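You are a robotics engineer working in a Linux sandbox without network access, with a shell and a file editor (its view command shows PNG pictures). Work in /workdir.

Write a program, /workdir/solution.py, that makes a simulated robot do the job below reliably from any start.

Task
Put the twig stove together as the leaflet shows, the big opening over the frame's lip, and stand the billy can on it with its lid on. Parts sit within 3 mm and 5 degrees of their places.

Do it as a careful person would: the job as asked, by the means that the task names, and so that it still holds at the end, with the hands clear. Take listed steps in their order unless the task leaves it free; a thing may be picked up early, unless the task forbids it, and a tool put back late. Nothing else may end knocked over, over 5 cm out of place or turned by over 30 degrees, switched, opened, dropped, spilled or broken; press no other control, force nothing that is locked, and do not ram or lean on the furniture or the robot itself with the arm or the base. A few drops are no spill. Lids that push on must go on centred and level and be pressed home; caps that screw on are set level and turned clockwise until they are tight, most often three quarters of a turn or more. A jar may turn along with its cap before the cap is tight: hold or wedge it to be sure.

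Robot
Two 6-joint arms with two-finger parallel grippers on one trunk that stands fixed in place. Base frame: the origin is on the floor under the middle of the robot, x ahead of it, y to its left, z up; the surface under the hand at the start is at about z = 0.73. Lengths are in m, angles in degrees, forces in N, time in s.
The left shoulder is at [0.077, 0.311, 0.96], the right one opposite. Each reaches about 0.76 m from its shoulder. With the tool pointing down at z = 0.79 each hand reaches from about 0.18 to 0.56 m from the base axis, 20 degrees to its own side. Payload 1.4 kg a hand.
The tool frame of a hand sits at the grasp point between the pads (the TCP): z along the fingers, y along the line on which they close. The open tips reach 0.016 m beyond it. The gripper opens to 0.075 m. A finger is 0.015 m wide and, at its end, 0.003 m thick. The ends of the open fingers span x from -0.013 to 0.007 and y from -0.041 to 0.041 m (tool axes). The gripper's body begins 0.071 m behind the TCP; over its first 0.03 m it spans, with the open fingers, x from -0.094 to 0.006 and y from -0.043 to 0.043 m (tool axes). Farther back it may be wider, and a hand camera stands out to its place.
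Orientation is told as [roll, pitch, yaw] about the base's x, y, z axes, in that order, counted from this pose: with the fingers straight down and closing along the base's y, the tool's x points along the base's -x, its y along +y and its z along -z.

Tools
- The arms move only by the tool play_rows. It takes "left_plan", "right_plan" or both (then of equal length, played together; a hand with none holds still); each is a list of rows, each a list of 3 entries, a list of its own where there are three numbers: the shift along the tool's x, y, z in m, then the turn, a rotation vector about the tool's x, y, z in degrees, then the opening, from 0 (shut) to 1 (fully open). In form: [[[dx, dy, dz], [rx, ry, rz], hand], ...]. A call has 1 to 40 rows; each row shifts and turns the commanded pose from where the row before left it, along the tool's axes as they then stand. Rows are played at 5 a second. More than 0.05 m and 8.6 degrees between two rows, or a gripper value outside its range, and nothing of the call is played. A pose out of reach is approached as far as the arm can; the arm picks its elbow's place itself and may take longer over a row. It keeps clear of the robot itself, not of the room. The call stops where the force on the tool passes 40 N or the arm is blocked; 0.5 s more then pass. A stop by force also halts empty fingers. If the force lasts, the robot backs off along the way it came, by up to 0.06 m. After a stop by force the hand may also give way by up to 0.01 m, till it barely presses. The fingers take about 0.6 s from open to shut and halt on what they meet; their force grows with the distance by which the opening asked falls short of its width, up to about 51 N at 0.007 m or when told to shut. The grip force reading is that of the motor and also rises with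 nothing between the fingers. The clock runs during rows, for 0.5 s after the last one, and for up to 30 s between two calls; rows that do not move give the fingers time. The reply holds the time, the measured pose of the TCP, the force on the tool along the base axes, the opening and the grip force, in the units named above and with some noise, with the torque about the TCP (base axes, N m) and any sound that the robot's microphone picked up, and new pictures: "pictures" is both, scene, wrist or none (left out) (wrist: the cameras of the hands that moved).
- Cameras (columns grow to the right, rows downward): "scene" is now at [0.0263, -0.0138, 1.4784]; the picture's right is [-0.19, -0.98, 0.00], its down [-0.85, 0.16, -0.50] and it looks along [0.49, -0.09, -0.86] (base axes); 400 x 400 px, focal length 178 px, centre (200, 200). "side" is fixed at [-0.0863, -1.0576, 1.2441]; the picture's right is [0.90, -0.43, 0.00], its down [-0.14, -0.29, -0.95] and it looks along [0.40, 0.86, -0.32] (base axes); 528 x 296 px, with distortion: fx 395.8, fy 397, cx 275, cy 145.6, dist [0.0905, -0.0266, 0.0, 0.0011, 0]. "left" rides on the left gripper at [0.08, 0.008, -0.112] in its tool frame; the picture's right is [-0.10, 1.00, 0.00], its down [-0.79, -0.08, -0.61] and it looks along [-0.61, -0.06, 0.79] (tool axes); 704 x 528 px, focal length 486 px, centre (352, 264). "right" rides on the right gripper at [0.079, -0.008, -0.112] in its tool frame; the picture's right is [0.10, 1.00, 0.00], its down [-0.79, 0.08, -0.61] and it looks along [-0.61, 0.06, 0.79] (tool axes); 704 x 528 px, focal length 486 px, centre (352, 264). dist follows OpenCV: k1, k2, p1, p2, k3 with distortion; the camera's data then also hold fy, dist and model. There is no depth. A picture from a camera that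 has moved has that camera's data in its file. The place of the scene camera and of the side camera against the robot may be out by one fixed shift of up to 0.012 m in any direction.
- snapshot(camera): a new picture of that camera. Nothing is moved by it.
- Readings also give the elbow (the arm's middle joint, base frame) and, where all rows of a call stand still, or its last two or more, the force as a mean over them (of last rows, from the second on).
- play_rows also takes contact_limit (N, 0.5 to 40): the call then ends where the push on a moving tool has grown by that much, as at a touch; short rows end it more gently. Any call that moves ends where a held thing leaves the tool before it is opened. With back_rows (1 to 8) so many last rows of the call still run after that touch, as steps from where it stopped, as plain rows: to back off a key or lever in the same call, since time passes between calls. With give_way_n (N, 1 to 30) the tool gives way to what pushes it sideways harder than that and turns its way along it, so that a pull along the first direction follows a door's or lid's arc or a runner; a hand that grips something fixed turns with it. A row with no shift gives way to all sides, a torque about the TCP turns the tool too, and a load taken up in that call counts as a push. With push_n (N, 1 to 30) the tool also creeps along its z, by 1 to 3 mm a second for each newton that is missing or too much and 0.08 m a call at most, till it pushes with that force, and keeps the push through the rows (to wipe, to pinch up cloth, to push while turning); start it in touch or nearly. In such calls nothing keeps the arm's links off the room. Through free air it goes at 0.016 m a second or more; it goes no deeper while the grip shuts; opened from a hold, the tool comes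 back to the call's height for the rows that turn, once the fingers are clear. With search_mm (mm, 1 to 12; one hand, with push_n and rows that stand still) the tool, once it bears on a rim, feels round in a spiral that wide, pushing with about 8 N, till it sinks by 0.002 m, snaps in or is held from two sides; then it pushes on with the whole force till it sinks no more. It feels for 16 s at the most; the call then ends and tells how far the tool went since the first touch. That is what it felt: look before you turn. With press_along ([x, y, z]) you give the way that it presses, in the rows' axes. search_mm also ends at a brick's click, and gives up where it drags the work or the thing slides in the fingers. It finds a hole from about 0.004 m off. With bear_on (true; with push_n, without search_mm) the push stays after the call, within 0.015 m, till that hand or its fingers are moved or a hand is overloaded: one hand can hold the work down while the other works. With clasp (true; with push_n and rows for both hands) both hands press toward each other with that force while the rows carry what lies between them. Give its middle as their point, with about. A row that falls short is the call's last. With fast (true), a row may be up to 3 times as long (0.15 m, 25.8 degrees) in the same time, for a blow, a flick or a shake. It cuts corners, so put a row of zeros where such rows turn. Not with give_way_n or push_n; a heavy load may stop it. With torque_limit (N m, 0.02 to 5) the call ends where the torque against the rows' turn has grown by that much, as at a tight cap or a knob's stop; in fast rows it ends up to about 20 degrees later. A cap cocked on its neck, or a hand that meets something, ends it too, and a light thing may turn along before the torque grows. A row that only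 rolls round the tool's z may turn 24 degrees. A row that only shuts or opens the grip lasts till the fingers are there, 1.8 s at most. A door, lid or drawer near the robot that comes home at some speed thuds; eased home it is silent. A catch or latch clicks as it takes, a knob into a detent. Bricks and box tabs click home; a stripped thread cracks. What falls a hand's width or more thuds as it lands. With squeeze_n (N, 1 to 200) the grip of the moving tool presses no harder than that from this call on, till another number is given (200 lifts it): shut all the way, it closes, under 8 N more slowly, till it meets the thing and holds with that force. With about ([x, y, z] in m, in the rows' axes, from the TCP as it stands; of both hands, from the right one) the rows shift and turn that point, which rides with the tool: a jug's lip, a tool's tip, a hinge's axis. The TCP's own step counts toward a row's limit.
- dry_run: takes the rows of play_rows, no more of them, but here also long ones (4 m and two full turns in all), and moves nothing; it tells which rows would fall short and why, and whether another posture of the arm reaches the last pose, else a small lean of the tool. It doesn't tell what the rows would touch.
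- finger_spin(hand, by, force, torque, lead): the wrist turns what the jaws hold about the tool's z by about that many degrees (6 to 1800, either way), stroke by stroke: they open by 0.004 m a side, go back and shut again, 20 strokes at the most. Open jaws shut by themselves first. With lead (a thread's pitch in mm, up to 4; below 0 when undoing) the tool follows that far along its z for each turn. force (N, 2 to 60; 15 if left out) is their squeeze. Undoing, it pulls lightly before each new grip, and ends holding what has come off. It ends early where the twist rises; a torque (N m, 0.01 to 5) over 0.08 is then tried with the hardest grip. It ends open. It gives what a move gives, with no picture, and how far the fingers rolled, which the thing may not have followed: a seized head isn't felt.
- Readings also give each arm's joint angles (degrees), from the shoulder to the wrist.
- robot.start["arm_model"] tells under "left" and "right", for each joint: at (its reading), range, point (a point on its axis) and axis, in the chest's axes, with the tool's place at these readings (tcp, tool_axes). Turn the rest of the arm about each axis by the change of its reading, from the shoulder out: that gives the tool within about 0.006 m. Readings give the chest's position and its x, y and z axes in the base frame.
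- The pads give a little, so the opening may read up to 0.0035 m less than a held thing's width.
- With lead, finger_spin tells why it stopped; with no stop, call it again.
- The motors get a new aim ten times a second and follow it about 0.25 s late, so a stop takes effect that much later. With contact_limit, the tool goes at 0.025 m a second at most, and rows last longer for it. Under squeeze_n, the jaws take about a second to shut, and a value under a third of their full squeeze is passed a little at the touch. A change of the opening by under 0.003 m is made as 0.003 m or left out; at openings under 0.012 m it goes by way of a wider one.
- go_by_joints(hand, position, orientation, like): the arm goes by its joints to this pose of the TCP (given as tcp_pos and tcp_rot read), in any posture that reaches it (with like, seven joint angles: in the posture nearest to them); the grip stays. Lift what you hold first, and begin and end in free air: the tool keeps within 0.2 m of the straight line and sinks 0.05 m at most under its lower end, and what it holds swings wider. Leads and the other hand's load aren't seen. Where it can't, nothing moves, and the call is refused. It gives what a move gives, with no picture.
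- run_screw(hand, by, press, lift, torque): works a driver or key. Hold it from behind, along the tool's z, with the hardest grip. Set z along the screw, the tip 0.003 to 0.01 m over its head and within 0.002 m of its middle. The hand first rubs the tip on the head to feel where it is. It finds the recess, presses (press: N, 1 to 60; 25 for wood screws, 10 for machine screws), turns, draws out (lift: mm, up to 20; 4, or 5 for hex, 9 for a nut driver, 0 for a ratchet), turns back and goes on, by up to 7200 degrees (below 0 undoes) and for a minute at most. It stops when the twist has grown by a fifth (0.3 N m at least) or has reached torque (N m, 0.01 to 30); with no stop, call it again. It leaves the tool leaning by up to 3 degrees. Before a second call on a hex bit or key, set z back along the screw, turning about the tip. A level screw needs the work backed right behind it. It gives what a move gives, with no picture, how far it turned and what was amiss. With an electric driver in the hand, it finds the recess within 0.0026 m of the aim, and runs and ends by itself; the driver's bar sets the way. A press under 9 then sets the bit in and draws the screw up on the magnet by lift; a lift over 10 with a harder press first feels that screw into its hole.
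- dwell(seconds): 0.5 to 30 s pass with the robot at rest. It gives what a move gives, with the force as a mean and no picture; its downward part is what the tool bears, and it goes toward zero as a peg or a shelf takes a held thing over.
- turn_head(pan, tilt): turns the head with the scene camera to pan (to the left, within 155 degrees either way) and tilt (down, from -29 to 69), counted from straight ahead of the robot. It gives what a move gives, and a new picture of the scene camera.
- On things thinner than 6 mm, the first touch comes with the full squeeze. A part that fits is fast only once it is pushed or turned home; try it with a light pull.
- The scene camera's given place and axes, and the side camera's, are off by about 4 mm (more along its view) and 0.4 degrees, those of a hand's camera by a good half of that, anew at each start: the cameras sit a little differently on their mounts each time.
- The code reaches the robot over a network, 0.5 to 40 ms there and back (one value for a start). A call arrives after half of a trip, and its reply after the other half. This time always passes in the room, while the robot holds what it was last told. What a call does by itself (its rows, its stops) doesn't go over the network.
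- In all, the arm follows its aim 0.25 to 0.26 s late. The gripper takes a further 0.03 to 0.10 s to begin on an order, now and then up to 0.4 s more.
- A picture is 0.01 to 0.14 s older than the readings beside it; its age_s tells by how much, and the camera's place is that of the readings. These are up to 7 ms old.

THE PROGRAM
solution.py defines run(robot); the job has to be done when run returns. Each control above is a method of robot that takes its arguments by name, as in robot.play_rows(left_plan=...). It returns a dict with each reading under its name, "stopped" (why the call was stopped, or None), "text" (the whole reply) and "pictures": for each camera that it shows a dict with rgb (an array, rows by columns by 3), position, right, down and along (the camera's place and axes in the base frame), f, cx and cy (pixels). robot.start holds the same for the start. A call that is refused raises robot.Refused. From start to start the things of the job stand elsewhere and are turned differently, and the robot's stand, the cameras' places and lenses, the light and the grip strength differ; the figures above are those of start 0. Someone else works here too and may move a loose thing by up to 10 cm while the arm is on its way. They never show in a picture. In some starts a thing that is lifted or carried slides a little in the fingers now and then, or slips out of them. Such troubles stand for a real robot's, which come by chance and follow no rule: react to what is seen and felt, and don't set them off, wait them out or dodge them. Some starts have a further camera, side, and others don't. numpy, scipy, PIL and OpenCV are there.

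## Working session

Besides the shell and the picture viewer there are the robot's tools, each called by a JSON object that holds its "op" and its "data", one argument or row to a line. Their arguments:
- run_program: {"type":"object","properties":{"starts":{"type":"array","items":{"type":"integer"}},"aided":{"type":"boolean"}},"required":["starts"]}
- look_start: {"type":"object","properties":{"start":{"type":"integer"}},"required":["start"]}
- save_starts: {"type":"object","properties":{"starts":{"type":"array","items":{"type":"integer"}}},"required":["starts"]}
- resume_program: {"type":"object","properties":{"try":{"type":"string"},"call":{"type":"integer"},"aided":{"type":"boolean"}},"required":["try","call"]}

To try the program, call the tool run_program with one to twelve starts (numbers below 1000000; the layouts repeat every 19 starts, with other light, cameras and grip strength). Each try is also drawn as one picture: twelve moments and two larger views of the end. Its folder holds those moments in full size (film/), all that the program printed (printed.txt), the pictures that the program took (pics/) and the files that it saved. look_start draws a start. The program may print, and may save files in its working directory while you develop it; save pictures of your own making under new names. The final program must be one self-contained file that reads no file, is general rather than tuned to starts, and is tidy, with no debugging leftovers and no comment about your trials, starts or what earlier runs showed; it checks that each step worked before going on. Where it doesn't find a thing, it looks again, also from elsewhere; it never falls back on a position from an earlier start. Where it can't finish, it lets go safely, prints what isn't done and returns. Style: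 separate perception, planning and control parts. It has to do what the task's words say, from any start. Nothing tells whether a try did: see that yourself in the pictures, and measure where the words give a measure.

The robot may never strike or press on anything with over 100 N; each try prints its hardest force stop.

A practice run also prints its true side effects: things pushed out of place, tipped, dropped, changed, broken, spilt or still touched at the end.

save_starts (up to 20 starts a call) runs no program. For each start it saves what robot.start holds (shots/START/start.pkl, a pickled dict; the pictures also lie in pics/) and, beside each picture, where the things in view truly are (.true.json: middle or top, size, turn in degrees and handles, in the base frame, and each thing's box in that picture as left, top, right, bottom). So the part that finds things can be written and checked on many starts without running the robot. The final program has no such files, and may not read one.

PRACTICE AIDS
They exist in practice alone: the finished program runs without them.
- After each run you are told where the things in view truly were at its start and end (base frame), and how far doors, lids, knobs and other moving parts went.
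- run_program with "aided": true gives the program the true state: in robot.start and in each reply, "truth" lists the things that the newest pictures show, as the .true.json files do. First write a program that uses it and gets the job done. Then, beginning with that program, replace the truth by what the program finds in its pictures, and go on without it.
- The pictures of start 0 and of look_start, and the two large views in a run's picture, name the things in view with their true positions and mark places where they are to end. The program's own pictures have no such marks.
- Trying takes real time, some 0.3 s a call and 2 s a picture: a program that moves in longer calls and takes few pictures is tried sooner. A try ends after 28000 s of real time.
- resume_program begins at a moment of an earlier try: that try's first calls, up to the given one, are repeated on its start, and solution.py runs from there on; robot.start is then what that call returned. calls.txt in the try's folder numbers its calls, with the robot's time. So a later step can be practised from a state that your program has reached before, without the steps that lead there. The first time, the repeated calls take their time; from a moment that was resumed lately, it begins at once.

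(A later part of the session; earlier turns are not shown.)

```bash
cd /workdir; cat src/09_*
```

```text
# ======================================================================================================
# The job: the kit, and keeping track of it
# ======================================================================================================

# How deep a part slides in, how far the arm may lag in seating it, how near the middle it has to be set,
# how high it is let go (it settles by itself; a hand would push it aside), and its play once it is there.
BETWEEN_POSTS = Fitting(88 * MM, 8 * MM, 1.2 * MM, 1.7 * MM, spread((2, 2, 0.6), (0.7, 0.7, 2)))
IN_SLOTS = Fitting(88 * MM, 16 * MM, 4 * MM, 1.7 * MM, spread((1, 0.4, 0.8), (0.4, 0.6, 0.4)))
IN_NOTCHES = Fitting(14 * MM, 5 * MM, 1.7 * MM, 1.7 * MM, spread((2, 0.6, 0.7), (8, 0.6, 0.6)))
ON_BARS = Fitting(1.5 * MM, 2 * MM, 1.2 * MM, 3.3 * MM, spread((8, 8, 0.6), (1, 1, 10)))
IN_RIM = Fitting(7 * MM, 3 * MM, 2.5 * MM, 1.7 * MM, spread((1, 1, 0.8), (1.2, 1.2, 10)))
IN_RACK = Fitting(16 * MM, 8 * MM, 4 * MM, 1.7 * MM, spread((3, 0.6, 0.8), (2, 1, 1)))
IN_REST = IN_RACK._replace(depth=8 * MM)


class Kit:
    """The things of the job and the leaflet's steps."""

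    def __init__(self):
        self.frame = frame = Thing('frame', FRAME, Blob(IRON, 0.012, 0.062))
        self.lid = lid = Thing('lid', LID, Blob(GREEN, 0.008, 0.045))
        self.can = can = Thing('billy can', CAN, Blob(GREEN, 0.012, 0.042))
        self.rack = rack = Thing('plate holder', RACK, Blob(TAN, 0.04, 0.08))
        self.rest = rest = Thing('bar rest', REST, Blob(TAN, 0.016, 0.04))
        self.grate = grate = Thing('grate', GRATE, Blob(RUST, 0.017, 0.05))
        sheet = Blob(TAN, 0.002, 0.05)
        feed = Thing('feed plate', FEED_PLATE, sheet, rack, RACK_SLOTS[0])
        vents = [Thing('vent plate', VENT_PLATE, sheet, rack, slot) for slot in RACK_SLOTS[1:]]
        self.bars = bars = [Thing('pot bar', BAR, Blob(IRON, 0.002, 0.03), rest, slot) for slot in REST_SLOTS]
        self.things = [frame, lid, can, rack, rest, grate, feed, *vents, *bars]
        self.steps = [
            Step([grate], frame, [GRATE_SEAT], BETWEEN_POSTS),
            Step(vents, frame, VENT_SEATS, IN_SLOTS),
            Step([feed], frame, [FEED_SEAT], IN_SLOTS),
            Step(bars, frame, BAR_SEATS, IN_NOTCHES),
            Step([can], frame, [CAN_SEAT], ON_BARS),
            Step([lid], can, [LID_SEAT], IN_RIM),
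        ]

    def rank(self, part):
        return next(k for k, step in enumerate(self.steps) if part in step.parts)

    def step_of(self, part):
        return self.steps[self.rank(part)]

    def stacked(self):
        """Those of the bars, the can and the lid that lie on their bases, from the lowest up."""
        return [part for part in (*self.bars, self.can, self.lid) if part.parent is self.step_of(part).base]


class Scout:
    """Finds the things and looks at them."""

    def __init__(self, robot, world, pilot, random):
        self.robot, self.world, self.pilot, self.random = robot, world, pilot, random
        self.missed = []                                 # things that may not be where they were

    def sighting(self, arm):
        return Sighting(self.world, arm, self.pilot.drives[arm].picture())

    def _would_show(self, arm, focus):
        shown = [len(self.world.shown(arm, arm.camera.pose, [thing]).points) for thing in focus
                 if not thing.shape.edge_on((inverse(thing.pose) @ arm.camera.pose)[:3, 3])]
        return max(shown, default=0) > 3 * FEWEST_POINTS

    def expect(self, arms, focus):
        """Looks with these hands, and fails if one of the things in focus is not about where it should be."""
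        evidence = Counter()
        for arm in [arm for arm in arms if self._would_show(arm, focus)] or arms:
            evidence.update(self.sighting(arm).check(focus))
        gone = [thing for thing in evidence if evidence[thing] < 0]
        self.missed = [thing for thing in dict.fromkeys(self.missed + gone) if evidence[thing] <= 0]
        for thing in focus:
            if thing in gone or thing.root in gone:
                raise Failure(f'the {thing.name} is not where it was')

    def watch(self, helper, part, base, way_down=()):
        """Takes the free hand to where it sees a part and its base well, clear of the other arm's way."""
        planner = ViewPlanner(self.world, self.pilot.space(helper, 1.0, way_down), self.random)
        for view in planner.fitting(part, base)[:4]:
            if self.pilot.try_route(helper, view.joints, 1.0):
                return

    def view_whole(self, thing, eyes):
        """A sighting by the free hand that can best see a thing, from somewhere other than eyes."""
        views = [view for arm in self.world.arms if not self.world.held(arm)
                 for view in ViewPlanner(self.world, self.pilot.space(arm, 1.0), self.random).whole(thing, eyes)[:3]]
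        for view in sorted(views, key=lambda view: -view.worth):
            if self.pilot.try_route(view.arm, view.joints, 1.0):
                eyes.append(view.arm.camera.pose[:3, 3])
                return self.sighting(view.arm)
        raise Failure(f'no hand can look at the {thing.name}')

    def _overview(self):
        for arm in self.world.arms:
            self.pilot.park(arm)
        return self.robot.turn_head(pan=0, tilt=58)['pictures']['scene']

    def _guess(self, thing, picture, taken):
        tints = [member.blob.tint for member in self.world.family(thing)]
        self.world.lose(thing, on_bench(*likely_place(picture, thing.blob, tints, taken), 0))

    def _read_mark(self, sighting, thing):
        """Whether a picture shows a thing's lip or handle where it is expected. If elsewhere, it is taken as seen."""
        angle = sighting.mark_turn(thing)
        if angle is not None and abs(angle) > 3:
            self.world.put(thing, thing.parent, thing.local @ turn('z', angle), spread((2, 2, 0.5), (0.15, 0.15, 2)))
            sighting.follow(self.world.family(thing))
        return angle is not None and abs(angle) < 6

    def check_turn(self, thing, eyes):
        """Looks at a thing from new sides till one bears out which way it is turned; tells if one does."""
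        for _ in range(6):
            sighting = self.view_whole(thing, eyes)
            if sighting.follow(self.world.family(thing)) < 0:
                break
            if self._read_mark(sighting, thing):
                return True
        return False

    def _confirm(self, thing):
        """Whether the hand cameras find a lost thing near its guessed place, and which way it is turned.

        Unless it shows plainly and cannot be mistaken, two views have to agree.
        """
        eyes, places = [], []
        while thing.lost and len(places) < 4 and len(eyes) < len(places) + 2:
            sighting = self.view_whole(thing, eyes)
            share = sighting.search(thing)
            if share and thing.shape.mark:
                self._read_mark(sighting, thing)
                thing.lost = not self.check_turn(thing, eyes)
                break
            if share:
                agreed = any(gap(nearest_turn(thing, place), thing.pose) < 22 * MM for place in places)
                places.append(thing.pose)
                if agreed or share > SEEN_PLAINLY and not thing.shape.look_alikes:
                    thing.lost = False
                    sighting.check(self.world.family(thing))
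        return not thing.lost

    def find(self, thing, picture=None):
        """Finds a thing on the bench: the head camera tells where to look, the hand cameras make sure."""
        failed = []
        for _ in range(6):
            picture = picture or self._overview()
            others = [(other.pose[:2, 3], 1.5 * other.blob.radius) for other in self.world.things
                      if other.on_bench and not other.lost and other not in self.missed]
            self._guess(thing, picture, others + failed)
            place = thing.pose[:2, 3]
            if self._confirm(thing):
                thing.home = thing.pose if thing.home is None else thing.home
                return
            failed, picture = failed + [(place, 50 * MM)] if len(failed) < 3 else [], None
        raise Failure(f'the {thing.name} is nowhere to be seen')

    def is_at(self, thing, parent, local):
        """Whether good views show a thing about there, alone or with what it carries.

        From one side a lying sheet may look like a standing one, so for a sheet two views have to agree.
        """
        eyes, shown = [], []
        if parent is not thing.parent or local is not thing.local:
            self.world.put(thing, parent, local, spread(1, 1))
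        thing.lost = False
        self.world.loosen(thing, thing.slip)
        while len(shown) < 1 + thing.shape.sheet:
            evidence = self.view_whole(thing, eyes).check([thing]).get(thing, 0)
            shown += [thing.local] * bool(evidence > 2)
            if evidence < -2 or len(eyes) > len(shown) + 2:
                return False
        if thing.shape is CAN and not thing.in_hand:
            self.check_turn(thing, eyes)
        return thing.in_hand or gap(shown[0], shown[-1]) < 4 * MM

    def _free_slots(self, part):
        slots = REST_SLOTS if part.shape is BAR else RACK_SLOTS
        return [(part.holder, slot) for slot in slots
                if all(gap(nearest_turn(other, part.holder.pose @ slot), other.pose) > 15 * MM
                       for other in self.world.family(part.holder)[1:])]

    def find_fallen(self, part, places):
        """Finds a plate or a bar at one of places or fallen near where it was last, from more and more views."""
        spot, eyes, search = part.pose[:2, 3], [], FallenSheet(self.world, part, self.random)
        area, places = Thing(part.name, FALL_AREA, None), places + self._free_slots(part)
        area.local = on_bench(*spot, 0)
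        for views, needed in ((4, 55), (2, 45), (2, 22)):
            for _ in range(views):
                sighting = self.view_whole(area, eyes)
                sighting.check([])
                search.add(sighting)
            merit, parent, local = search.likeliest(spot, places)
            places.append((parent, local))
            if merit > needed:
                self.world.put(part, parent, local, spread(2, 2))
                part.lost = False
                return
        raise Failure(f'the {part.name} is nowhere to be seen')

    def relocate(self, thing, places):
        """Looks for a missed thing at these places, which are (parent, pose), and then on the bench."""
        last_seen = thing.pose
        for parent, local in places:
            if self.is_at(thing, parent, local):
                break
        else:
            if thing.in_hand:
                raise Failure(f'the {thing.name} does not show in the hand')
            self.world.lose(thing, last_seen)
            if thing.shape.sheet:
                self.find_fallen(thing, places)
            else:
                self.find(thing)
        self.missed = [other for other in self.missed if other is not thing]

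    def survey(self):
        """Finds the whole kit and marks off its patch of the bench."""
        if self.pilot.patch is None:
            for arm in self.world.arms:
                self.pilot.drives[arm].travel([PARKED[arm.side]])
        picture, taken = self._overview(), []
        loose = [thing for thing in self.world.things if thing.on_bench]
        for thing in loose:
            self._guess(thing, picture, taken)
            taken.append((thing.pose[:2, 3], 1.5 * thing.blob.radius))
        circle = np.column_stack([np.cos(np.arange(16) * np.pi / 8), np.sin(np.arange(16) * np.pi / 8)])
        self.pilot.patch = Patch([place + 0.8 * radius * circle for place, radius in taken])
        for thing in loose:
            self.find(thing, picture)
        outlines = []
        for thing, (place, _) in zip(loose, taken):
            back = place - thing.pose[:2, 3]
            moved_left = 45 * MM < np.linalg.norm(back) < 130 * MM and back[1] < 0 < place[1]
            outline = np.vstack([apply(member.pose, member.shape.skeleton) for member in self.world.family(thing)])
            outlines.append(outline + (0, back[1] * moved_left, 0))
        self.pilot.patch = Patch([outline[:, :2] for outline in outlines], free_to_the_left(picture, np.vstack(outlines)))


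# ======================================================================================================
# The job: handling the parts
# ======================================================================================================

SQUARE = 1.8 * DEG
LIGHT_PUSH = 5.5 * MM                                    # lag of the arm at the mouth of a seat
HANDLE_PLAY = 5 * MM
PUT_DOWN = spread((4, 4, 0.5), (0.15, 0.15, 4))


def splayed(seat, degrees):
    """A plate's seat, tipped so that the foot stands out."""
    outward = np.append(seat[:2, 3], 0) / np.linalg.norm(seat[:2, 3])
    tipping = Rotation.from_rotvec(degrees * DEG * np.cross(outward, (0, 0, 1))).as_matrix()
    return pose(tipping @ seat[:3, :3], seat[:3, 3] + degrees * 2 * MM * outward)


class Fitter:
    """Takes up parts and seats them, looking before and after each move."""

    def __init__(self, world, pilot, scout):
        self.world, self.pilot, self.scout, self.drives = world, pilot, scout, pilot.drives

    def approach(self, arm, part, start, opening):
        """Takes the tool to a pose (the part's axes) just short of a part, correcting it by what its camera sees."""
        self.pilot.hover(arm, raised(part.pose @ start, -30 * MM), 30 * MM, opening)
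        for _ in range(4):
            self.scout.expect([arm], [part])
            off = miss(arm.tool.pose, part.pose @ start)
            self.drives[arm].settle(part.pose @ start, arm.tool, 1.5 * MM)
            if off < 4 * MM:
                break

    def grasp(self, arm, part, grip):
        """Shuts the fingers on a part from above."""
        drive, options = self.drives[arm], GRIPS[part.shape]
        self.approach(arm, part, inverse(part.pose) @ raised(part.pose @ grip, options.rise), options.opening)
        if not (drive.arrive(part.pose @ grip) and drive.shut(options.widths)):
            self.let_go(arm, part)
            self.scout.missed.append(part)
            raise Failure(f'the fingers did not get round the {part.name}')

    def let_go(self, arm, part):
        """Eases off, opens the fingers and lifts them clear."""
        drive, options = self.drives[arm], GRIPS[part.shape]
        drive.relax()
        drive.set_fingers(options.opening)
        drive.retreat(options.rise)

    def pick(self, arm, part, grip):
        """Takes up a part and makes sure that it came along."""
        lift, below = lift_out(part, self.world.scene()), part.root
        self.grasp(arm, part, grip)
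        self.world.pinch(arm, part, grip)
        if below is not part:
            self.world.loosen(below, on_bench_spread(1, 0.7))
        self.drives[arm].rise(lift)
        self.scout.expect([arm], [part])
< truncated lines 299-372 >
...d part on the bench."""
        self.pilot.hover(arm, place @ inverse(part.local), HOVER, 0.0)
        self.release(arm, place)

    def slide(self, stroke):
        """Slides a thing to another place on the bench. A part that serves as its handle has play to take up."""
        arm, thing = stroke.arm, stroke.thing
        travel = (stroke.goal @ inverse(thing.pose) @ stroke.handle.pose - stroke.handle.pose)[:2, 3]
        beyond = HANDLE_PLAY * (stroke.handle is not thing) * travel / (np.linalg.norm(travel) + MM)
        way = line(thing.pose, stroke.goal, 4) @ inverse(thing.pose) @ stroke.handle.pose @ stroke.grip
        self.pilot.make_way(arm, arm.solve(way)[0])
        self.grasp(arm, stroke.handle, stroke.grip)
        self.world.attach(thing, arm.tool, spread(1.5, 2))
        try:
            self.drives[arm].drag(shift(*beyond) @ stroke.goal, thing)
        finally:
            self.world.put(thing, None, upright(thing.pose), PUT_DOWN)
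            self.scout.missed.append(thing)
            self.let_go(arm, stroke.handle)

    def take_up(self, part, rescue):
        """Takes up a fallen sheet. To pinch its edges, the fingertips go down till they meet what it lies on."""
        arm, options, drive = rescue.arm, rescue.options, self.drives[rescue.arm]
        self.approach(arm, part, backed_off(rescue.grip, options.rise), options.opening)
        self.scout.missed.append(part)
        by_edges = abs(rescue.held[1, 1]) < 0.7
        there = drive.arrive(part.pose @ backed_off(rescue.grip, 5 * MM * by_edges))
        if there and by_edges:
            drive.sink(part.pose @ rescue.grip, arm.tool, -5 * MM, 4 * MM, 7 * MM)
        if not (there and drive.shut(options.widths)):
            drive.back_out(options.opening)
            raise Failure(f'the fingers did not get round the {part.name}')
        self.world.put(part, arm.tool, inverse(rescue.held), spread(2, 2))
        drive.rise(RESCUE_LIFT)

    def hand_over(self, arm, part, handover):
        """Offers a held sheet in mid air, and has the other hand look at it and take it."""
        taker, options = self.world.other(arm), GRIPS[part.shape]
        self.pilot.travel(arm, handover.posture, 0.0)
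        self.scout.relocate(part, [(part.parent, part.local)])
        start, drive = backed_off(part.pose @ handover.grip, 40 * MM), self.drives[taker]
        joints, slack = taker.solve(start)
        if slack < 0 or not self.pilot.try_route(taker, joints, 0.4):
            raise Failure(f'the {taker.side} hand cannot get to the {part.name}')
        drive.settle(start, taker.tool, 1.5 * MM)
        if not (drive.arrive(part.pose @ handover.grip) and drive.shut(options.widths)):
            drive.back_out(0.4)
            raise Failure(f'the {taker.side} hand did not get hold of the {part.name}')
        self.world.pinch(taker, part, handover.grip)
        self.scout.missed.append(part)
        self.drives[arm].back_out(self.drives[arm].width / FULL_OPENING + 0.3)


# ======================================================================================================
# The job: the leaflet's steps in order
# ======================================================================================================

PLACE_TOLERANCE, TURN_TOLERANCE = 3 * MM, 4.5 * DEG
BAR_TIPPING = spread((1, 0.5, 0.1), (7, 0.1, 0.4))
PATIENCE = 36                                            # rounds that seat nothing more


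def attempt(action, *arguments):
    try:
        action(*arguments)
    except Failure as failure:
        print(f'Setback: {failure}.')


class Builder:
    """Decides what the job needs next, and has it done."""

    def __init__(self, robot):
        self.kit, random = Kit(), np.random.default_rng(0)
        arms = [Arm(side, reading(robot.start, side), robot.start['pictures'][side]) for side in (LEFT, RIGHT)]
        self.world = World(arms, self.kit.things)
        self.pilot = Pilot(robot, self.world, random)
        self.scout = Scout(robot, self.world, self.pilot, random)
        self.fitter = Fitter(self.world, self.pilot, self.scout)
        self.seats, self.rejections = {}, Counter()
        self.planner, self.inspected = None, False

    def open_steps(self):
        """What is left of each step."""
        steps = [step._replace(parts=[part for part in step.parts if part not in self.seats],
                               seats=[seat for seat in step.seats
                                      if not any(seat is self.seats.get(part) for part in step.parts)])
                 for step in self.kit.steps]
        return [step for step in steps if step.parts]

    def seat_of(self, part):
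        """The seat that a part sits in, if any.

        To allow for the cameras' errors it asks for more than the task does, until a part has failed three times.
        """
        step, lenient = self.kit.step_of(part), self.rejections[part] >= 3
        wanted = step.fitting.leeway + (1.1 if part in self.seats else 0.6) * MM
        for seat in step.seats * (part.parent is step.base):
            error = seat_error(part, step.base, seat)
            offset, angle = np.linalg.norm(error.reshape(2, 3), axis=1)
            snug = offset < wanted and abs(error[5]) < 2 * SQUARE
            if offset < PLACE_TOLERANCE and angle < TURN_TOLERANCE and (snug or lenient):
                return seat
        return None

    def judge(self, part):
        """Notes whether a part is seated, and tells so."""
        self.seats[part] = self.seat_of(part)
        if self.seats[part] is None:
            del self.seats[part]
            self.rejections[part] += 1
        return part in self.seats

    def recover(self):
        """Finds again what has slipped out of a hand or has been missed."""
        for drive in self.pilot.drives.values():
            part = drive.dropped
            if part:
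                step = self.kit.step_of(part)
                places = [(step.base, seat) for seat in step.seats] + [(part.holder, part.home)] * bool(part.holder)
                places = [(parent, local) for parent, local in places
                          if np.linalg.norm((parent.pose @ local - part.pose)[:2, 3]) < 25 * MM]
                self.world.lose(part, part.pose)
                self.scout.missed.append(part)
                self.fitter.let_go(drive.arm, part)
                self.scout.relocate(part, places)
                self.judge(part)
        while self.scout.missed:
            thing = min(self.scout.missed, key=lambda thing: thing.root is not thing)
            self.scout.relocate(thing, [] if thing.lost else [(thing.parent, thing.local)])
            if thing in self.seats:
                self.judge(thing)

    def needed_stroke(self, steps):
        """The shift of a thing on the bench that the arms need to reach what is left, if they need one.

        While the frame is without plates it is easily moved, so then its site has to suit all steps well.
        """
        planner, kit, scene = self.planner, self.kit, self.world.scene()
        early = len(self.world.family(kit.frame)) <= 2 and not any(part.in_hand for part in steps[0].parts)
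        if planner.rehearse(steps if early else steps[:1], scene) >= (GOOD if early else USABLE):
            return None

        def ease(imagined):
            return min((planner.ease(plate, imagined) for plate in self.world.family(kit.rack)[1:]), default=AMPLE)

        stroke = planner.better_place(kit.rack, ease, scene) if ease(scene) < GOOD else None
        if stroke:
            return stroke
        movable = [thing for thing in (kit.rest, kit.lid, kit.can, kit.grate) if thing.on_bench]
        for ahead in (steps, steps[:1]):
            now = planner.rehearse(ahead, scene)
            if now >= GOOD:
                return None
            merit, stroke = SitePlanner(planner, kit.frame, ahead, scene).plan(scene, movable)
            if max(merit, now) > USABLE:
                return stroke if merit > now + STROKE_COST else None
        return None

    def put_back(self, arm, instead=()):
        """Returns what a hand holds to its holder, or to the bench.

        If its grip does not allow that, the other hand takes it; for one of the steps in instead, if it can.
        """
        part, scene = self.world.held(arm), self.world.scene()
        if part.holder:
            step = Step([part], part.holder, [part.home], IN_RACK if part.holder is self.kit.rack else IN_REST)
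            move = self.planner.moves(step, scene)[0]
            if move.merit > 0:
                return self.fitter.place(arm, part, step, move.seat)
            handover = RescuePlanner(self.planner, self.pilot.random).handover(arm, part, [*instead, step], scene)
            if handover is None:
                raise Failure(f'the {part.name} cannot be put back')
            self.fitter.hand_over(arm, part, handover)
        else:
            merit, place = self.planner.free_place(arm, part, inverse(part.local), scene)
            if merit < 0:
                raise Failure(f'there is no room to put the {part.name} down')
            self.fitter.set_down(arm, part, place)

    def take_off(self, part):
        """Takes a part away from one under it that has to be set again."""
        scene, picks = self.world.scene(), []
        for arm in self.world.arms:
            tools, merit = self.planner.picks(arm, part, scene)
            for k in np.argsort(-merit)[:3]:
                putting = AMPLE if part.holder else self.planner.free_place(arm, part, tools[k], scene)[0]
                picks.append((min(merit[k], putting), arm, tools[k]))
        merit, arm, grip = max(picks, key=lambda pick: pick[0], default=(-1, None, None))
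        if merit < 0:
            raise Failure(f'no arm can take the {part.name} off')
        self.seats.pop(part, None)
        self.fitter.pick(arm, part, grip)

    def work_on(self, steps):
        """Does the next thing that the first of the open steps needs."""
        step, scene = steps[0], self.world.scene()
        for arm in self.world.arms:
            if self.world.held(arm) not in [None, *step.parts]:
                return self.put_back(arm)
        for part in reversed(self.kit.stacked()):
            if self.kit.rank(part) > self.kit.rank(step.parts[0]):
                return self.take_off(part)
        for arm in self.world.arms:
            part = self.world.held(arm)
            if part and part.shape.sheet and self.planner.moves(step._replace(parts=[part]), scene)[0].merit < 0:
                return self.put_back(arm, [step])
        for part in step.parts:
            if part.fallen and not any(other.in_hand for other in step.parts):
                rescue = RescuePlanner(self.planner, self.pilot.random).rescue(part, scene)
                if rescue.merit > 0:
                    return self.fitter.take_up(part, rescue)
        step = step._replace(parts=[part for part in step.parts if not part.fallen])
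        if not step.parts:
            self.scout.missed += steps[0].parts
            raise Failure('no hand can take up what has fallen')
        stroke = self.needed_stroke([step, *steps[1:]])
        if stroke:
            return self.fitter.slide(stroke)
        move = max(self.planner.moves(step, scene), key=lambda move: (
            move.part not in scene, move.part.parent is step.base, (step.base.pose @ move.seat)[:2, 3].sum()))
        if move.merit < GOOD and move.part.on_bench:
            stroke = self.planner.better_place(move.part, lambda imagined: self.planner.moves(step, imagined)[0].merit,
                                               scene, np.arange(-150, 151, 30) if move.part.shape.symmetry else [0])
            if stroke:
                return self.fitter.slide(stroke)
        if move.merit < 0 and move.part.in_hand:
            return self.put_back(next(arm for arm in self.world.arms if self.world.held(arm)))
        if move.merit < 0:
            raise Failure(f'no arm can take the {move.part.name} to its place')
        if not move.part.in_hand:
            return self.fitter.pick(move.arm, move.part, move.grip)
        self.inspected = False
        self.fitter.place(move.arm, move.part, step, move.seat)
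        if not self.judge(move.part):
            raise Failure(f'the {move.part.name} is not seated')

    def inspect(self):
        """Looks over the bars, which easily tip in their notches, and what stands on them, with the hands off."""
        kit, parts = self.kit, [part for part in self.kit.stacked() if part in self.seats]
        for arm in self.world.arms:
            self.scout.watch(arm, kit.can, kit.frame)
        shifts = {part: BAR_TIPPING if part in kit.bars else spread(1, 0.5) for part in parts}
        for part in parts:
            self.world.loosen(part, shifts[part])
        for _ in range(2):
            self.scout.expect(self.world.arms, [kit.frame, *parts])
        for part in parts:
            eyes = []
            while len(eyes) < 2 and (self.seat_of(part) is None or self.world.doubt(part, kit.frame)[3, 3] > (2 * DEG) ** 2):
                self.world.loosen(part, shifts[part])
                self.scout.view_whole(part, eyes).check([part])
        if kit.lid not in parts:
            self.scout.check_turn(kit.can, [])
        for part in parts:
            self.judge(part)
        self.inspected = True

    def advance(self):
        """Does the next thing that the job needs."""
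        if self.planner is None:
            self.scout.survey()
            self.planner = BenchPlanner(self.world, self.pilot.patch)
        self.recover()
        if self.kit.can in self.seats and not self.inspected and not any(thing.in_hand for thing in self.kit.things):
            self.inspect()
        elif self.open_steps():
            self.work_on(self.open_steps())

    def build(self):
        """Works till the stove has passed its inspection, or till many rounds have seated nothing more."""
        most_seated, idle_rounds = 0, 0
        while (self.open_steps() or not self.inspected) and idle_rounds < PATIENCE:
            attempt(self.advance)
            idle_rounds = 0 if len(self.seats) > most_seated else idle_rounds + 1
            most_seated = max(most_seated, len(self.seats))

    def leave(self):
        """Empties the hands, takes them clear and tells what is not done."""
        for way, arm in itertools.product([self.put_back] * 3 + [self.fitter.release], self.world.arms):
            if self.world.held(arm):
                attempt(way, arm)
        for arm in self.world.arms:
            attempt(self.pilot.park, arm)
        missing = [part.name for step in self.open_steps() for part in step.parts]
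        if missing:
            print('Not done; not in place:', ', '.join(missing) + '.')
        else:
            print('The stove is built.' if self.inspected else 'The stove is built, but its last check is not done.')


def run(robot):
    builder = Builder(robot)
    builder.build()
    builder.leave()
```

```bash
cd /workdir; sed -n 296,376p src/09_*; cat src/07x*
```

```text
            self.world.loosen(below, on_bench_spread(1, 0.7))
        self.drives[arm].rise(lift)
        self.scout.expect([arm], [part])

    def height_seen(self, part, base, seat):
        """Looks at a part and its base, and tells how high it is over its seat."""
        self.world.loosen(part, spread(0.2, 0.2))
        self.world.loosen(base.root, on_bench_spread(0.2, 0.15))
        self.scout.expect(self.world.arms, [base, part])
        return seat_error(part, base, seat)[2]

    def align(self, arm, part, base, seat, mouth):
        """Brings a held part down to just over the mouth of its seat, as the hand cameras see it."""
        drive = self.drives[arm]
        for _ in range(4):
            drive.settle(raised(base.pose @ seat, mouth + 10 * MM), part, 1.5 * MM, tries=3)
            height = self.height_seen(part, base, seat)
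            if miss(part.pose, raised(base.pose @ seat, height)) < 2.5 * MM:
                break
        drive.settle(raised(base.pose @ seat, mouth + 4 * MM), part, 0.7 * MM)

    def enter(self, arm, part, step, seat):
        """Leads a held part through the mouth of its seat."""
        low = max(step.fitting.depth - 8 * MM, step.fitting.hang + 2.3 * MM)
        for _ in range(4):
            self.align(arm, part, step.base, seat, step.fitting.depth)
            if self.drives[arm].sink(step.base.pose @ seat, part, low, 5 * MM, LIGHT_PUSH) < low + 2 * MM:
                return
        raise Failure(f'the {part.name} does not go in')

    def seat(self, arm, part, step, seat):
        """Takes a part that has entered its seat down to just short of its end, in the seat's middle.

        A plate that comes to stand on the grate's edge is eased up, and goes down again with its foot turned out.
        """
        drive, base, fitting = self.drives[arm], step.base, step.fitting
        low, aim = fitting.hang + 1.7 * MM, seat
        slides_home = max(low + 1.7 * MM, fitting.depth / 9)
        for tries in range(1, 6):
            if drive.sink(base.pose @ aim, part, fitting.hang + MM, 20 * MM, fitting.push) < low:
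                drive.settle(raised(base.pose @ seat, fitting.hang), part, 0.6 * fitting.leeway)
            height = self.height_seen(part, base, seat)
            error = seat_error(part, base, seat)
            centred = np.hypot(*error[:2]) < fitting.leeway and abs(error[5]) < SQUARE
            if centred and height < (low if tries < 3 else slides_home):
                return
            if fitting is IN_SLOTS and height > slides_home:
                aim = splayed(seat, 1 + tries % 2)
                drive.glide(raised(base.pose @ aim, height + 6 * MM), part, touching=True)
        if height > slides_home:
            raise Failure(f'the {part.name} does not go down')

    def place(self, arm, part, step, seat):
        """Puts a held part in its seat and lets go."""
        base = step.base
        way_down = self.pilot.hover(arm, base.pose @ seat @ inverse(part.local), step.fitting.depth + HOVER, 0.0)
        self.scout.watch(self.world.other(arm), part, base, way_down)
        self.height_seen(part, base, seat)
        self.enter(arm, part, step, seat)
        self.seat(arm, part, step, seat)
        self.world.attach(part, base, spread((1.2, 1.2, 2), 1.2))
        self.let_go(arm, part)
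        self.world.bed(part, base, seat, step.fitting.play)
        self.scout.expect(self.world.arms, [base, part])

    def release(self, arm, place=None):
        """Lowers what a hand holds, where it is or over a place on the bench, till it rests; then lets go."""
        part = self.world.held(arm)
        try:
            self.drives[arm].sink(upright(part.pose) if place is None else place, part, -6 * MM, 8 * MM, 8 * MM)
        finally:
            self.world.put(part, None, upright(part.pose), PUT_DOWN)
            self.scout.missed.append(part)
            self.let_go(arm, part)

    def set_down(self, arm, part, place):
        """Stands a held part on the bench."""
        self.pilot.hover(arm, place @ inverse(part.local), HOVER, 0.0)
        self.release(arm, place)

    def slide(self, stroke):


# ======================================================================================================
# Planning: taking up a fallen sheet in any grip, and passing it from hand to hand
# ======================================================================================================

Rescue = namedtuple('Rescue', 'merit arm options grip held')
Handover = namedtuple('Handover', 'posture grip')

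FINGER_TIP = 9 * MM                                  # ahead of the pads' middle
RESCUE_LIFT = 0.1
LEAST_PITCH = 35 * DEG                               # keeps the gripper's body off the bench


def rim_grips(shape, pry=0, depth=16):
    """Grips on a sheet's faces, all round its rim.

    With the tool pried up from the sheet's plane, one finger hooks under the rim and the other bears on top.
    """
    slant, anchors = depth * np.tan(pry * DEG), []
    for angle, share in itertools.product((0, 90, 180, 270), (-0.7, -0.35, 0, 0.35, 0.7)):
        along, _, across = shape.half[::-1 if angle % 180 else 1]
        rim = shape.middle @ turn('y', angle) @ shift(share * along, 0, across)
        anchors.append(rim @ turn('x', pry) @ shift(0, -slant * MM / 2, FINGER_TIP - depth * MM))
    options = grips(anchors, width=2, opening=abs(slant) + 16, rise=30, tilts=(-45, -22, 0, 22, 45))
    return options._replace(tilts=(options.tilts + abs(pry)) / 2, widths=(THINNEST, (abs(slant) + 7) * MM))


def edge_grips(strips, width):
    """Grips from either face on the two edges of strips of a sheet, which run along x."""
    anchors = [strip @ turn('x', angle) @ shift(z=FINGER_TIP - MM) for strip in strips for angle in (-90, 90)]
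    return grips(anchors, width, opening=width + 16, rise=26, tilts=(-12, 0, 12, 24))


RIM_GRIPS = {shape: rim_grips(shape) for shape in (BAR, FEED_PLATE, VENT_PLATE)}
PRYING_GRIPS = [rim_grips(VENT_PLATE, sign * pry, depth)
                for pry, depth in ((25, 16), (40, 14), (55, 11)) for sign in (-1, 1)]
EDGE_GRIPS = {
    BAR: [edge_grips([shift(x * MM, 0, 12 * MM) for x in (-38, -25, 25, 38)], width=24)],
    FEED_PLATE: [edge_grips([shift(z=15 * MM)], width=30),
                 edge_grips([shift(x * MM, 0, 52 * MM) @ turn('y', 90) for x in (-39.75, 39.75)], width=19.5)],
    VENT_PLATE: [],
}
BENCH = block_shape(4000, 4000, BENCH_Z / MM, symmetry=1)


def backed_off(tool, length):
    return tool @ shift(z=-length)


class RescuePlanner:
    """Finds a way to get hold of a fallen sheet, and to pass it on till a hand holds it as it needs to."""

    def __init__(self, planner, random):
        self.planner, self.world, self.patch, self.random = planner, planner.world, planner.patch, random

    def _grip_merits(self, arm, part, options, scene):
        tools = scene[part] @ options.tools
        ways = np.stack([backed_off(tools, 3 * MM), backed_off(tools, options.rise / 2), backed_off(tools, options.rise),
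                         raised(tools, RESCUE_LIFT / 2), raised(tools, RESCUE_LIFT)], 1)
        low = [thing for thing in scene if thing.shape in (RACK, REST)]
        close = [(BENCH, np.eye(4))] + [(thing.shape, scene[thing]) for thing in low]
        space = Space(self.patch, arm, solids_of(scene, [part] + low), options.opening, close, floor=0)
        merit = np.full(len(tools), -1.0)
        steep = tools[:, 2, 2] < -np.sin(LEAST_PITCH)
        merit[steep] = merits(arm, ways[steep], [0], space).min(1)
        return merit

    def rescue(self, part, scene):
        """The best way to take up a fallen sheet. Chance has a say, so that a grip that fails is not tried for ever."""
        rim, best = RIM_GRIPS[part.shape], Rescue(-1, None, None, None, None)
        kinds = [(options, options) for options in EDGE_GRIPS[part.shape] + [rim]]
        kinds += [(options, rim) for options in PRYING_GRIPS * (part.shape is not BAR)]
        for arm, (options, held) in itertools.product(self.world.arms, kinds):
            merit = self._grip_merits(arm, part, options, scene)
            merit *= (merit > USABLE) * (1 - options.tilts / 150) * self.random.uniform(0.85, 1, len(merit))
            if merit.max() > best.merit:
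                best = Rescue(merit.max(), arm, options, options.tools[merit.argmax()], held.tools[merit.argmax()])
        return best

    def _meetings(self, arm, part, tools, scene):
        """For each grip of the other hand the best posture in which an arm can offer a part, and its merit."""
        taker, count = self.world.other(arm), 12000
        places = np.tile(np.eye(4), (count, 1, 1))
        places[:, :3, :3] = Rotation.from_quat(self.random.normal(size=(count, 4))).as_matrix()
        places[:, :3, 3] = self.random.uniform((0.3, -0.08, 0.97), (0.45, 0.08, 1.08), (count, 3))
        places = places @ inverse(part.shape.middle)
        postures, slack = arm.solve(places @ inverse(part.local))
        places, postures = places[slack > PLENTY][:500], postures[slack > PLENTY][:500]
        free = Space(self.patch, arm, solids_of(scene), arm.opening, load=self.world.load(arm)).clearance(postures) > 40 * MM
        places, postures = places[free], postures[free]
        found = []
        for grip in tools:
            way = np.array([grip, backed_off(grip, 40 * MM)])
            reach = taker.solve(places[:, None] @ way)[1].min(1)
            k = reach.argmax()
            space = Space(self.patch, taker, solids_of(scene), 0.4, other_arm=arm_balls(arm.side, postures[k], 0.4))
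            found.append((postures[k], merits(taker, places[k] @ way, [0], space).min()))
        return [np.array(column) for column in zip(*found)]

    def handover(self, arm, part, steps, scene):
        """The best way to pass a part to the other hand, or None.

        That hand should be able to do one of these steps with it; else it takes it low down, to pass it back.
        """
        taker, standard, rim = self.world.other(arm), GRIPS[part.shape].tools, RIM_GRIPS[part.shape].tools
        postures, merit = self._meetings(arm, part, standard, scene)
        for step in steps:
            move = max((self.planner.move(taker, part, (standard, merit), step, k, scene) for k in range(len(step.seats))),
                       key=lambda move: move.merit)
            if move.merit > USABLE:
                return Handover(postures[(standard == move.grip).all((1, 2)).argmax()], move.grip)
        postures, merit = self._meetings(arm, part, rim, scene)
        away = np.linalg.norm(backed_off(rim, 0.06)[:, :3, 3] - standard[:, :3, 3].mean(0), axis=1)
        k = np.argmax(np.minimum(merit, PLENTY) * away)
        return Handover(postures[k], rim[k]) if merit[k] > USABLE else None
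```

```bash
cd /workdir; cat src/06_*; cat dev/t5.py dev/st.py dev/ed.py dev/s.sh
```

```text
# ======================================================================================================
# Perception: one Kalman filter over the places of the things and the errors of the arms
# ======================================================================================================

SEEN_PLAINLY, SEEN_WELL, SEEN = 0.75, 0.62, 0.48     # share of a model's edge points that meet an edge
FEWEST_POINTS = 35
SURPRISE = 22
FIT_FLOOR, GROUP_FLOOR = spread(0.15, 0.1), spread(1.0, 0.7)
RANGE_ERROR = 0.0025                                 # of a fit, along the line of sight
SEARCH_FLOOR, ANY_ROUND_TURN = spread(0.8, 0.6), spread(0, (0, 0, 3))
PINCHED_FLAT, PINCHED_ROUND = spread((1.5, 0.4, 1.5), (0.6, 1.5, 0.6)), spread((2.5, 1, 2.5), 3.5)
UNKNOWN_PLACE = spread((16, 16, 0.5), (0.15, 0.15, 8))


def on_bench_spread(millimetres, degrees):
    return spread((millimetres, millimetres, 0.01), (0.01, 0.01, degrees))


def nearest_turn(part, place):
    """Of the poses in which a part looks as it does at place, the nearest to its own."""
    period = 360 / part.shape.symmetry if part.shape.symmetry else 1e-6
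    return place @ turn('z', period * round(yaw_of(inverse(place) @ part.pose) / period))


def seat_error(part, base, seat):
    return motion_between(nearest_turn(part, base.pose @ seat), part.pose)


class Body:
    """Something rigid whose pose is estimated against its parent (None: the base frame)."""

    def __init__(self, parent, local, covariance):
        self.parent, self.local, self.prior = parent, local, covariance

    @property
    def pose(self):
        return self.local if self.parent is None else self.parent.pose @ self.local

    def slopes(self):
        return adjoint(self.pose)

    def correct(self, change):
        self.local = self.local @ twist(change)


class Thing(Body):
    """A part of the kit or a holder. It is lost until a hand camera has found it."""

    def __init__(self, name, shape, blob, holder=None, slot=None):
        super().__init__(holder, np.eye(4) if slot is None else slot, spread((1.5, 0.6, 0.5), (1.5, 0.4, 0.5)))
        self.name, self.shape, self.blob, self.lost = name, shape, blob, holder is None
        self.holder, self.home = holder, slot            # where it is kept: on a holder, or (None) on the bench

    @property
    def root(self):
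        return self.parent.root if isinstance(self.parent, Thing) else self

    @property
    def on_bench(self):
        return self.parent is None

    @property
    def fallen(self):
        return self.on_bench and self.shape.sheet

    @property
    def in_hand(self):
        return not self.on_bench and self.root is self

    def about_pads(self, covariance):
        """A held thing's covariance from one that is given about the pads, in the tool's axes."""
        carry = adjoint(inverse(self.local) @ shift(z=PAD_MIDDLE))
        return carry @ covariance @ carry.T

    @property
    def slip(self):
        """How far the thing may have shifted when it is not where it is expected."""
        if self.in_hand:
            return self.about_pads(spread((5, 1, 5), (5, 8, 5) if self.shape.rounds else (2, 8, 2)))
        return on_bench_spread(7, 5) if self.on_bench and not self.fallen else spread(2.5, 2.5)


class Arm:
    """An arm's readings and how they err: each joint has an offset, sags under weight and has play."""
    OFFSET, SAG, PLAY = slice(0, 6), slice(6, 12), slice(12, 18)
    PLAY_SPREAD = np.array([0.11, 0.14, 0.08, 0.15, 0.1, 0.06]) * DEG
    JOLT = np.diag(np.r_[np.zeros(12), 3 * PLAY_SPREAD] ** 2)
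    parent = None

    def __init__(self, side, tool, picture):
        self.side, self.read, self.opening, self.lens = side, backward(side, tool)[0], 1.0, picture
        self.errors = np.r_[np.zeros(6), np.array([0, 0.7, 1.5, 4.5, 4.5, 0]) * DEG, np.zeros(6)]
        self.prior = np.diag(np.r_[np.array([1, 1.3, 1.3, 2.2, 1.6, 2.2, 0, 0.7, 2, 1.5, 2, 0]) * DEG,
                                   self.PLAY_SPREAD] ** 2)
        self.mount = inverse(tool) @ camera_pose(picture)
        self.tool = Body(self, np.eye(4), spread(2, 0.05))
        self.camera = Body(self.tool, self.mount, spread((1.7, 1.7, 2.5), 0.2))
        self.correct(0)

    def error_at(self, joints):
        errors = self.errors
        return errors[self.OFFSET] + errors[self.SAG] * gravity_levers(self.side, joints) + errors[self.PLAY]

    def solve(self, tools):
        """True joint angles for true poses of the tool, and their slack."""
        return backward(self.side, tools @ inverse(self.tool.local), self.errors[self.OFFSET])

    def slopes(self):
        columns = jacobian(self.side, self.joints)
        return np.hstack([columns, columns * gravity_levers(self.side, self.joints), columns])

    def correct(self, change):
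        self.errors = self.errors + change
        self.joints = self.read + self.error_at(self.read + self.errors[self.OFFSET])
        self.pose = forward(self.side, self.joints).tool


class World:
    """The estimates of all bodies with their joint covariance."""

    def __init__(self, arms, things):
        self.arms, self.things = arms, things
        bodies = [body for arm in arms for body in (arm, arm.tool, arm.camera)] + things
        ends = np.cumsum([len(body.prior) for body in bodies])
        self.index = {body: slice(end - len(body.prior), end) for body, end in zip(bodies, ends)}
        self.covariance = np.zeros((ends[-1], ends[-1]))
        for body in bodies:
            self.loosen(body, body.prior)

    def other(self, arm):
        return self.arms[arm is self.arms[0]]

    def family(self, thing):
        """A thing and all that it carries."""
        return [thing] + [member for child in self.things if child.parent is thing for member in self.family(child)]

    def held(self, arm):
        return next((thing for thing in self.things if thing.parent is arm.tool), None)

    def members(self, things):
        return [(thing.shape, inverse(things[0].pose) @ thing.pose) for thing in things]

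    def scene(self):
        """The poses of the things that are neither lost nor in a hand."""
        return {thing: thing.pose for thing in self.things if thing.root.on_bench and not thing.root.lost}

    def load(self, arm):
        """Balls, in the tool's axes, that stand for what an arm holds."""
        held = self.held(arm)
        points = [apply(held.local @ at, shape.skeleton) for shape, at in self.members(self.family(held))] if held else []
        return np.pad(np.vstack(points + [np.zeros((0, 3))]), ((0, 0), (0, 1)), constant_values=2 * MM)

    def _slopes(self, body, against):
        """How a body's small motion against another, in its own axes, depends on the state."""
        result = np.zeros((6, len(self.covariance)))
        for link, sign in ((body, 1), (against, -1)):
            while link is not None:
                result[:, self.index[link]] += sign * link.slopes()
                link = link.parent
        return adjoint(inverse(body.pose)) @ result

    def doubt(self, body, against):
        slopes = self._slopes(body, against)
        return slopes @ self.covariance @ slopes.T

    def loosen(self, body, covariance):
        self.covariance[self.index[body], self.index[body]] += covariance

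    def put(self, thing, parent, local, covariance):
        """Starts a thing's estimate afresh."""
        thing.parent, thing.local = parent, local
        self.covariance[self.index[thing]] = self.covariance[:, self.index[thing]] = 0
        self.loosen(thing, covariance)

    def lose(self, thing, near):
        """Takes in that a thing has to be looked for on the bench, near a pose."""
        self.put(thing, None, upright(near), UNKNOWN_PLACE)
        thing.lost = True

    def attach(self, thing, parent, covariance):
        """From now on a thing goes with this parent; covariance tells how far it may shift as that begins."""
        change = np.eye(len(self.covariance))
        change[self.index[thing]] = self._slopes(thing, parent)
        thing.local, thing.parent = thing.pose if parent is None else inverse(parent.pose) @ thing.pose, parent
        self.covariance = change @ self.covariance @ change.T
        self.loosen(thing, covariance)

    def take_reading(self, arm, tool):
        """Follows an arm to a new reading; the farther a joint has turned, the less is known of its play."""
        read = backward(arm.side, tool)[0]
        travel, arm.read = abs(read - arm.read), read
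        kept = np.r_[np.ones(12), np.exp(-travel / (20 * DEG))]
        self.covariance[self.index[arm]] *= kept[:, None]
        self.covariance[:, self.index[arm]] *= kept
        self.loosen(arm, np.diag(np.r_[np.zeros(12), arm.PLAY_SPREAD ** 2 * (1 - np.exp(-travel / (2 * DEG)))]))
        arm.correct(arm.errors * (kept - 1))

    def pinch(self, arm, part, grip):
        """From now on a part goes with a hand, whose pads have centred it and turned it flat to them."""
        in_plane = motion_between(grip, inverse(part.pose) @ arm.tool.pose) * (1, 0, 1, 0, 1, 0)
        part.parent, part.local = arm.tool, inverse(grip @ twist(in_plane))
        self.put(part, arm.tool, part.local, part.about_pads(PINCHED_ROUND if part.shape.rounds else PINCHED_FLAT))

    def _weighing(self, slopes, information, floor):
        return np.linalg.inv(np.eye(6) + information @ (slopes @ self.covariance @ slopes.T + floor))

    def _update(self, slopes, information, evidence, floor):
        gain = self.covariance @ slopes.T
        weighed = gain @ self._weighing(slopes, information, floor)
        self.covariance = self.covariance - weighed @ information @ gain.T
        self.covariance = (self.covariance + self.covariance.T) / 2
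        for body, index in self.index.items():
            body.correct(weighed[index] @ evidence)

    def absorb(self, arm, thing, fit, floor):
        """Takes in a fit. If it is a surprise, the thing may have slipped or an arm's joints may have given."""
        evidence = fit.information @ motion_between(inverse(arm.camera.pose) @ thing.pose, fit.pose) + fit.pull
        off = np.linalg.solve(fit.information + np.linalg.inv(spread(30, 20)), evidence)
        ray = RANGE_ERROR * np.r_[inverse(fit.pose)[:3, 3], 0, 0, 0]
        slopes, floor = self._slopes(thing, arm.camera), floor + np.outer(ray, ray)
        if off @ self._weighing(slopes, fit.information, floor) @ fit.information @ off > SURPRISE:
            self.loosen(thing, thing.slip)
            for suspect in self.arms:
                self.loosen(suspect, Arm.JOLT * (abs(slopes[:, self.index[suspect]]).max() > MM))
        self._update(slopes, fit.information, evidence, floor)

    def bed(self, part, base, seat, play):
        """Takes in that a part lies in its seat within play, if that agrees with what was seen; tells if so."""
        off = motion_between(part.pose, nearest_turn(part, base.pose @ seat))
        slopes, information = self._slopes(part, base), np.linalg.inv(play)
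        agrees = off @ self._weighing(slopes, information, 0) @ information @ off < SURPRISE
        if agrees:
            self._update(slopes, information, information @ off, 0)
        return agrees

    def screen(self, arm, camera, apart):
        """A test of which points (axes of that camera pose) the other arm or things not in apart hide."""
        other = self.other(arm)
        centres, radii = arm_balls(other.side, other.joints, other.opening)
        centres = apply(inverse(camera), centres)
        solids = [(thing.shape, inverse(thing.pose) @ camera) for thing in self.things
                  if thing not in apart and not thing.root.lost]

        def blocked(points):
            along = np.clip(points @ centres.T / (points ** 2).sum(1, keepdims=True), 0, 1)
            hidden = (np.linalg.norm(along[..., None] * points[:, None] - centres, axis=2) < radii + MM).any(1)
            for shape, place in solids:
                hidden |= shape.hides(place[:3, 3], apply(place, points))
            return hidden

        return blocked

    def shown(self, arm, camera, group, members=None):
        """The edges of a group, or of members in its stead, that a hand camera would see from a pose."""
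        return visible_edges(arm.lens, free_view(arm.lens, arm.mount, arm.opening), inverse(camera) @ group[0].pose,
                             members or self.members(group), self.screen(arm, camera, group))


class Sighting:
    """One picture of a hand camera, compared with the world and taken into it."""

    def __init__(self, world, arm, picture):
        self.world, self.arm = world, arm
        world.take_reading(arm, camera_pose(picture) @ inverse(arm.mount))
        self.photo = Photo(picture, free_view(picture, arm.mount, arm.opening))

    def _in_camera(self, thing):
        return inverse(self.arm.camera.pose) @ thing.pose

    def follow(self, group):
        """The evidence that a rigid group is near its expected place: above 0 for it, below 0 against it."""
        thing, world, photo = group[0], self.world, self.photo
        members, expected = world.members(group), self._in_camera(thing)
        count = len(world.shown(self.arm, self.arm.camera.pose, group).points)
        if count < FEWEST_POINTS:
            return 0.0
        blocked = world.screen(self.arm, self.arm.camera.pose, group)
        near = 3 * world.doubt(thing, self.arm.camera) + SEARCH_FLOOR + ANY_ROUND_TURN * bool(thing.shape.rounds)
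        fit, edge_on = photo.match(members, [expected], near, blocked), thing.shape.edge_on(inverse(expected)[:3, 3])
        if fit.share < SEEN_WELL and not edge_on:
            wide = photo.match(members, [expected], near + thing.slip, blocked)
            if wide.share > SEEN_WELL and wide.count > 2 * FEWEST_POINTS and wide.merit > 1.3 * fit.merit + 5:
                fit = wide
        if fit.share < SEEN:
            return (fit.share - SEEN_WELL) * count * (count > 2 * FEWEST_POINTS and not (edge_on and thing.in_hand))
        if not edge_on and fit.count >= FEWEST_POINTS:
            world.absorb(self.arm, thing, fit, FIT_FLOOR if len(group) == 1 else GROUP_FLOOR)
        return 1.0 if edge_on else (fit.share - CHANCE_HITS) * fit.count

    def check(self, focus):
        """Follows all groups in view, then the things in focus one by one. Tells the evidence for each."""
        evidence = {}
        for root in dict.fromkeys(thing.root for thing in focus + self.world.things if not thing.root.lost):
            group = self.world.family(root)
            evidence[root] = self.follow(group)
            if len(group) > 1 and evidence[root]:
                for thing in group:
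                    if (thing in focus or evidence[root] < 0) and (thing is root or evidence[root] > 0):
                        evidence[thing] = max(self.follow([thing]), evidence.get(thing, -np.inf))
        return evidence

    def search(self, thing):
        """Looks for a lost thing on the bench near its guessed place, at any turn; tells how well it shows."""
        world, shape, group = self.world, thing.shape, self.world.family(thing)
        members, blocked = world.members(group), world.screen(self.arm, self.arm.camera.pose, group)
        count = 24 // shape.symmetry if shape.symmetry else 1
        guesses = [self._in_camera(thing) @ turn('z', 15 * k) for k in range(count)]
        fit = self.photo.match(members, guesses, world.doubt(thing, self.arm.camera) + SEARCH_FLOOR, blocked)
        for _ in range(2 * bool(fit.count and shape.look_alikes)):
            others = [self.photo.match(members, [fit.pose @ other], spread((5, 5, 2), (1.5, 1.5, 3)), blocked)
                      for other in shape.look_alikes]
            best = max([fit] + others, key=lambda fit: fit.merit)
            if best is fit:
                break
            fit = best
        if fit.share < (SEEN + SEEN_WELL) / 2 or fit.count < 2 * FEWEST_POINTS:
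            return 0.0
        world.put(thing, None, upright(self.arm.camera.pose @ fit.pose), UNKNOWN_PLACE)
        world.absorb(self.arm, thing, fit, GROUP_FLOOR)
        return fit.share

    def mark_turn(self, thing):
        """By how many degrees a thing's lip or handle shows turned from where it is expected, or None."""
        mark, place = thing.shape.mark, self._in_camera(thing)
        blocked = self.world.screen(self.arm, self.arm.camera.pose, self.world.family(thing))

        def hidden(points):
            return blocked(points) | mark.rest.hides(inverse(place)[:3, 3], apply(inverse(place), points))

        guesses = [place @ turn('z', 360 * k / mark.turns) for k in range(mark.turns)]
        play = spread(0.8, (0.4, 0.4, 0.3 * mark.turns))
        fit = self.photo.match([(mark.shape, np.eye(4))], guesses, play, hidden)
        return yaw_of(inverse(place) @ fit.pose) if fit.share > SEEN and fit.merit > 6 else None
from st import *
B,r=state(sys.argv[1],int(sys.argv[2]));K=B.kit;P=B.planner;sc=B.world.scene();steps=B.open_steps()
print([(p.name) for p in B.seats], sc[K.frame][:2,3], yaw_of(sc[K.frame]))
for ahead in (steps,steps[:1]):
    t=time.time();print('now',P.rehearse(ahead,sc), [(round(m.merit,1),m.arm.side) for m in P.moves(steps[0],sc)])
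    S=SitePlanner(P,K.frame,ahead,sc);costs,before=S._ways(sc)
    print('sites',len(S.places),'reach ok',(S.reach>USABLE).sum(),'open',np.isfinite(costs).sum(),'room0',P.room_for(K.frame,S.places[:1],sc))
    for k in np.argsort(costs-S.reach)[:8]:
        ex=P.rehearse(ahead,P.imagined(K.frame,S.places[k],sc),0);print('  ',S.places[k][:2,3],round(yaw_of(S.places[k])),'reach %.1f cost %.1f exact %.1f'%(S.reach[k],costs[k],ex),len(S._strokes(k,before,sc)) if np.isfinite(costs[k]) else None)
    m,s=S.best(sc);print('best',m,s and s.goal[:2,3],time.time()-t)
for a in B.world.arms:
    print(a.side,'frame picks',np.sort(P.picks(a,K.frame,sc)[1])[::-1][:8].round(), [np.sort(P.picks(a,p,sc)[1])[::-1][:6].round() for p in steps[0].parts], 'errors',(a.errors[:12]/DEG).round(1))
"""state(run,n): a Builder as it stood at picture n"""
from rb import *
import kin
class RB: start=ST
def state(run,n):
    L,M=mont.load(run);R={r['n']:r for r in L if 'n' in r};r=R[n];B=Builder(RB);K=B.kit;W=B.world
    for a,q,e,tool,o in zip(W.arms,r['joints'],r['errors'],r['tools'],r['openings']):
        a.errors=e;a.read=q-a.error_at(q);a.correct(0);a.tool.local=inverse(a.pose)@tool;a.opening=o
    first=next(x for x in R.values() if not any(l for _,_,l in x['poses']))
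    for t,(_,p,_) in zip(K.things[:6],first['poses']): t.home=p
    B.pilot.patch=Patch([apply(p,t.shape.skeleton)[:,:2] for t,(_,p,_) in zip(K.things[:6],first['poses'])]);B.planner=BenchPlanner(W,B.pilot.patch)
    P={t:p for t,(_,p,_) in zip(K.things,r['poses'])}
    for t in K.things:
        t.lost=False;t.parent,t.local=None,P[t]
    for t in K.things[1:]:
        if t in(K.rack,K.rest): continue
        s=K.step_of(t);c=[(s.base,q) for q in s.seats]+[(t.holder,t.home)]*bool(t.holder)
        for par,q in c:
            if np.linalg.norm((P[par]@q-P[t])[:3,3])<.005:
                t.parent,t.local=par,inverse(P[par])@P[t]
                if par is s.base: B.seats[t]=q
        for a in W.arms:
            if t.parent is None and a.opening==0 and t.shape.distance(apply(inverse(P[t])@a.tool.pose,np.array([[0,0,PAD_MIDDLE]])))[0]<.004: t.parent,t.local=a.tool,inverse(a.tool.pose)@P[t]
    W.covariance*=0.01
    return B,r
def sub(f,a,b):
    f='/workdir/'+f
    import glob
    f=glob.glob(f+'*')[0] if not f.endswith('.py') else f
    s=open(f).read(); assert s.count(a)==1,(f,a,s.count(a)); open(f,'w').write(s.replace(a,b))
def between(f,a,b,new):
    import glob
    f='/workdir/'+f
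    f=glob.glob(f+'*')[0] if not f.endswith('.py') else f
    s=open(f).read(); assert s.count(a)==1,(f,a,s.count(a)); i=s.index(a); j=s.index(b,i+1) if b else len(s); open(f,'w').write(s[:i]+new+s[j:])
#!/bin/sh
# short log
grep -E "^Setb|^Try|^Not|^Could|^The|!!|TRUE move|^ *[0-9]+  (pick|place|slide|take_up|after|hand_over|handed|nudge|SEATED|relocate|put_back|take_off|inspect|leave|find|end)|^ *[0-9]+   = err|Traceback|Error|width|found|likeliest" /workdir/runs/$1/trace.txt | cut -c1-${2:-150} | awk '/= err/{l=$0;next} {if(l)print l; l=""; print}'
```

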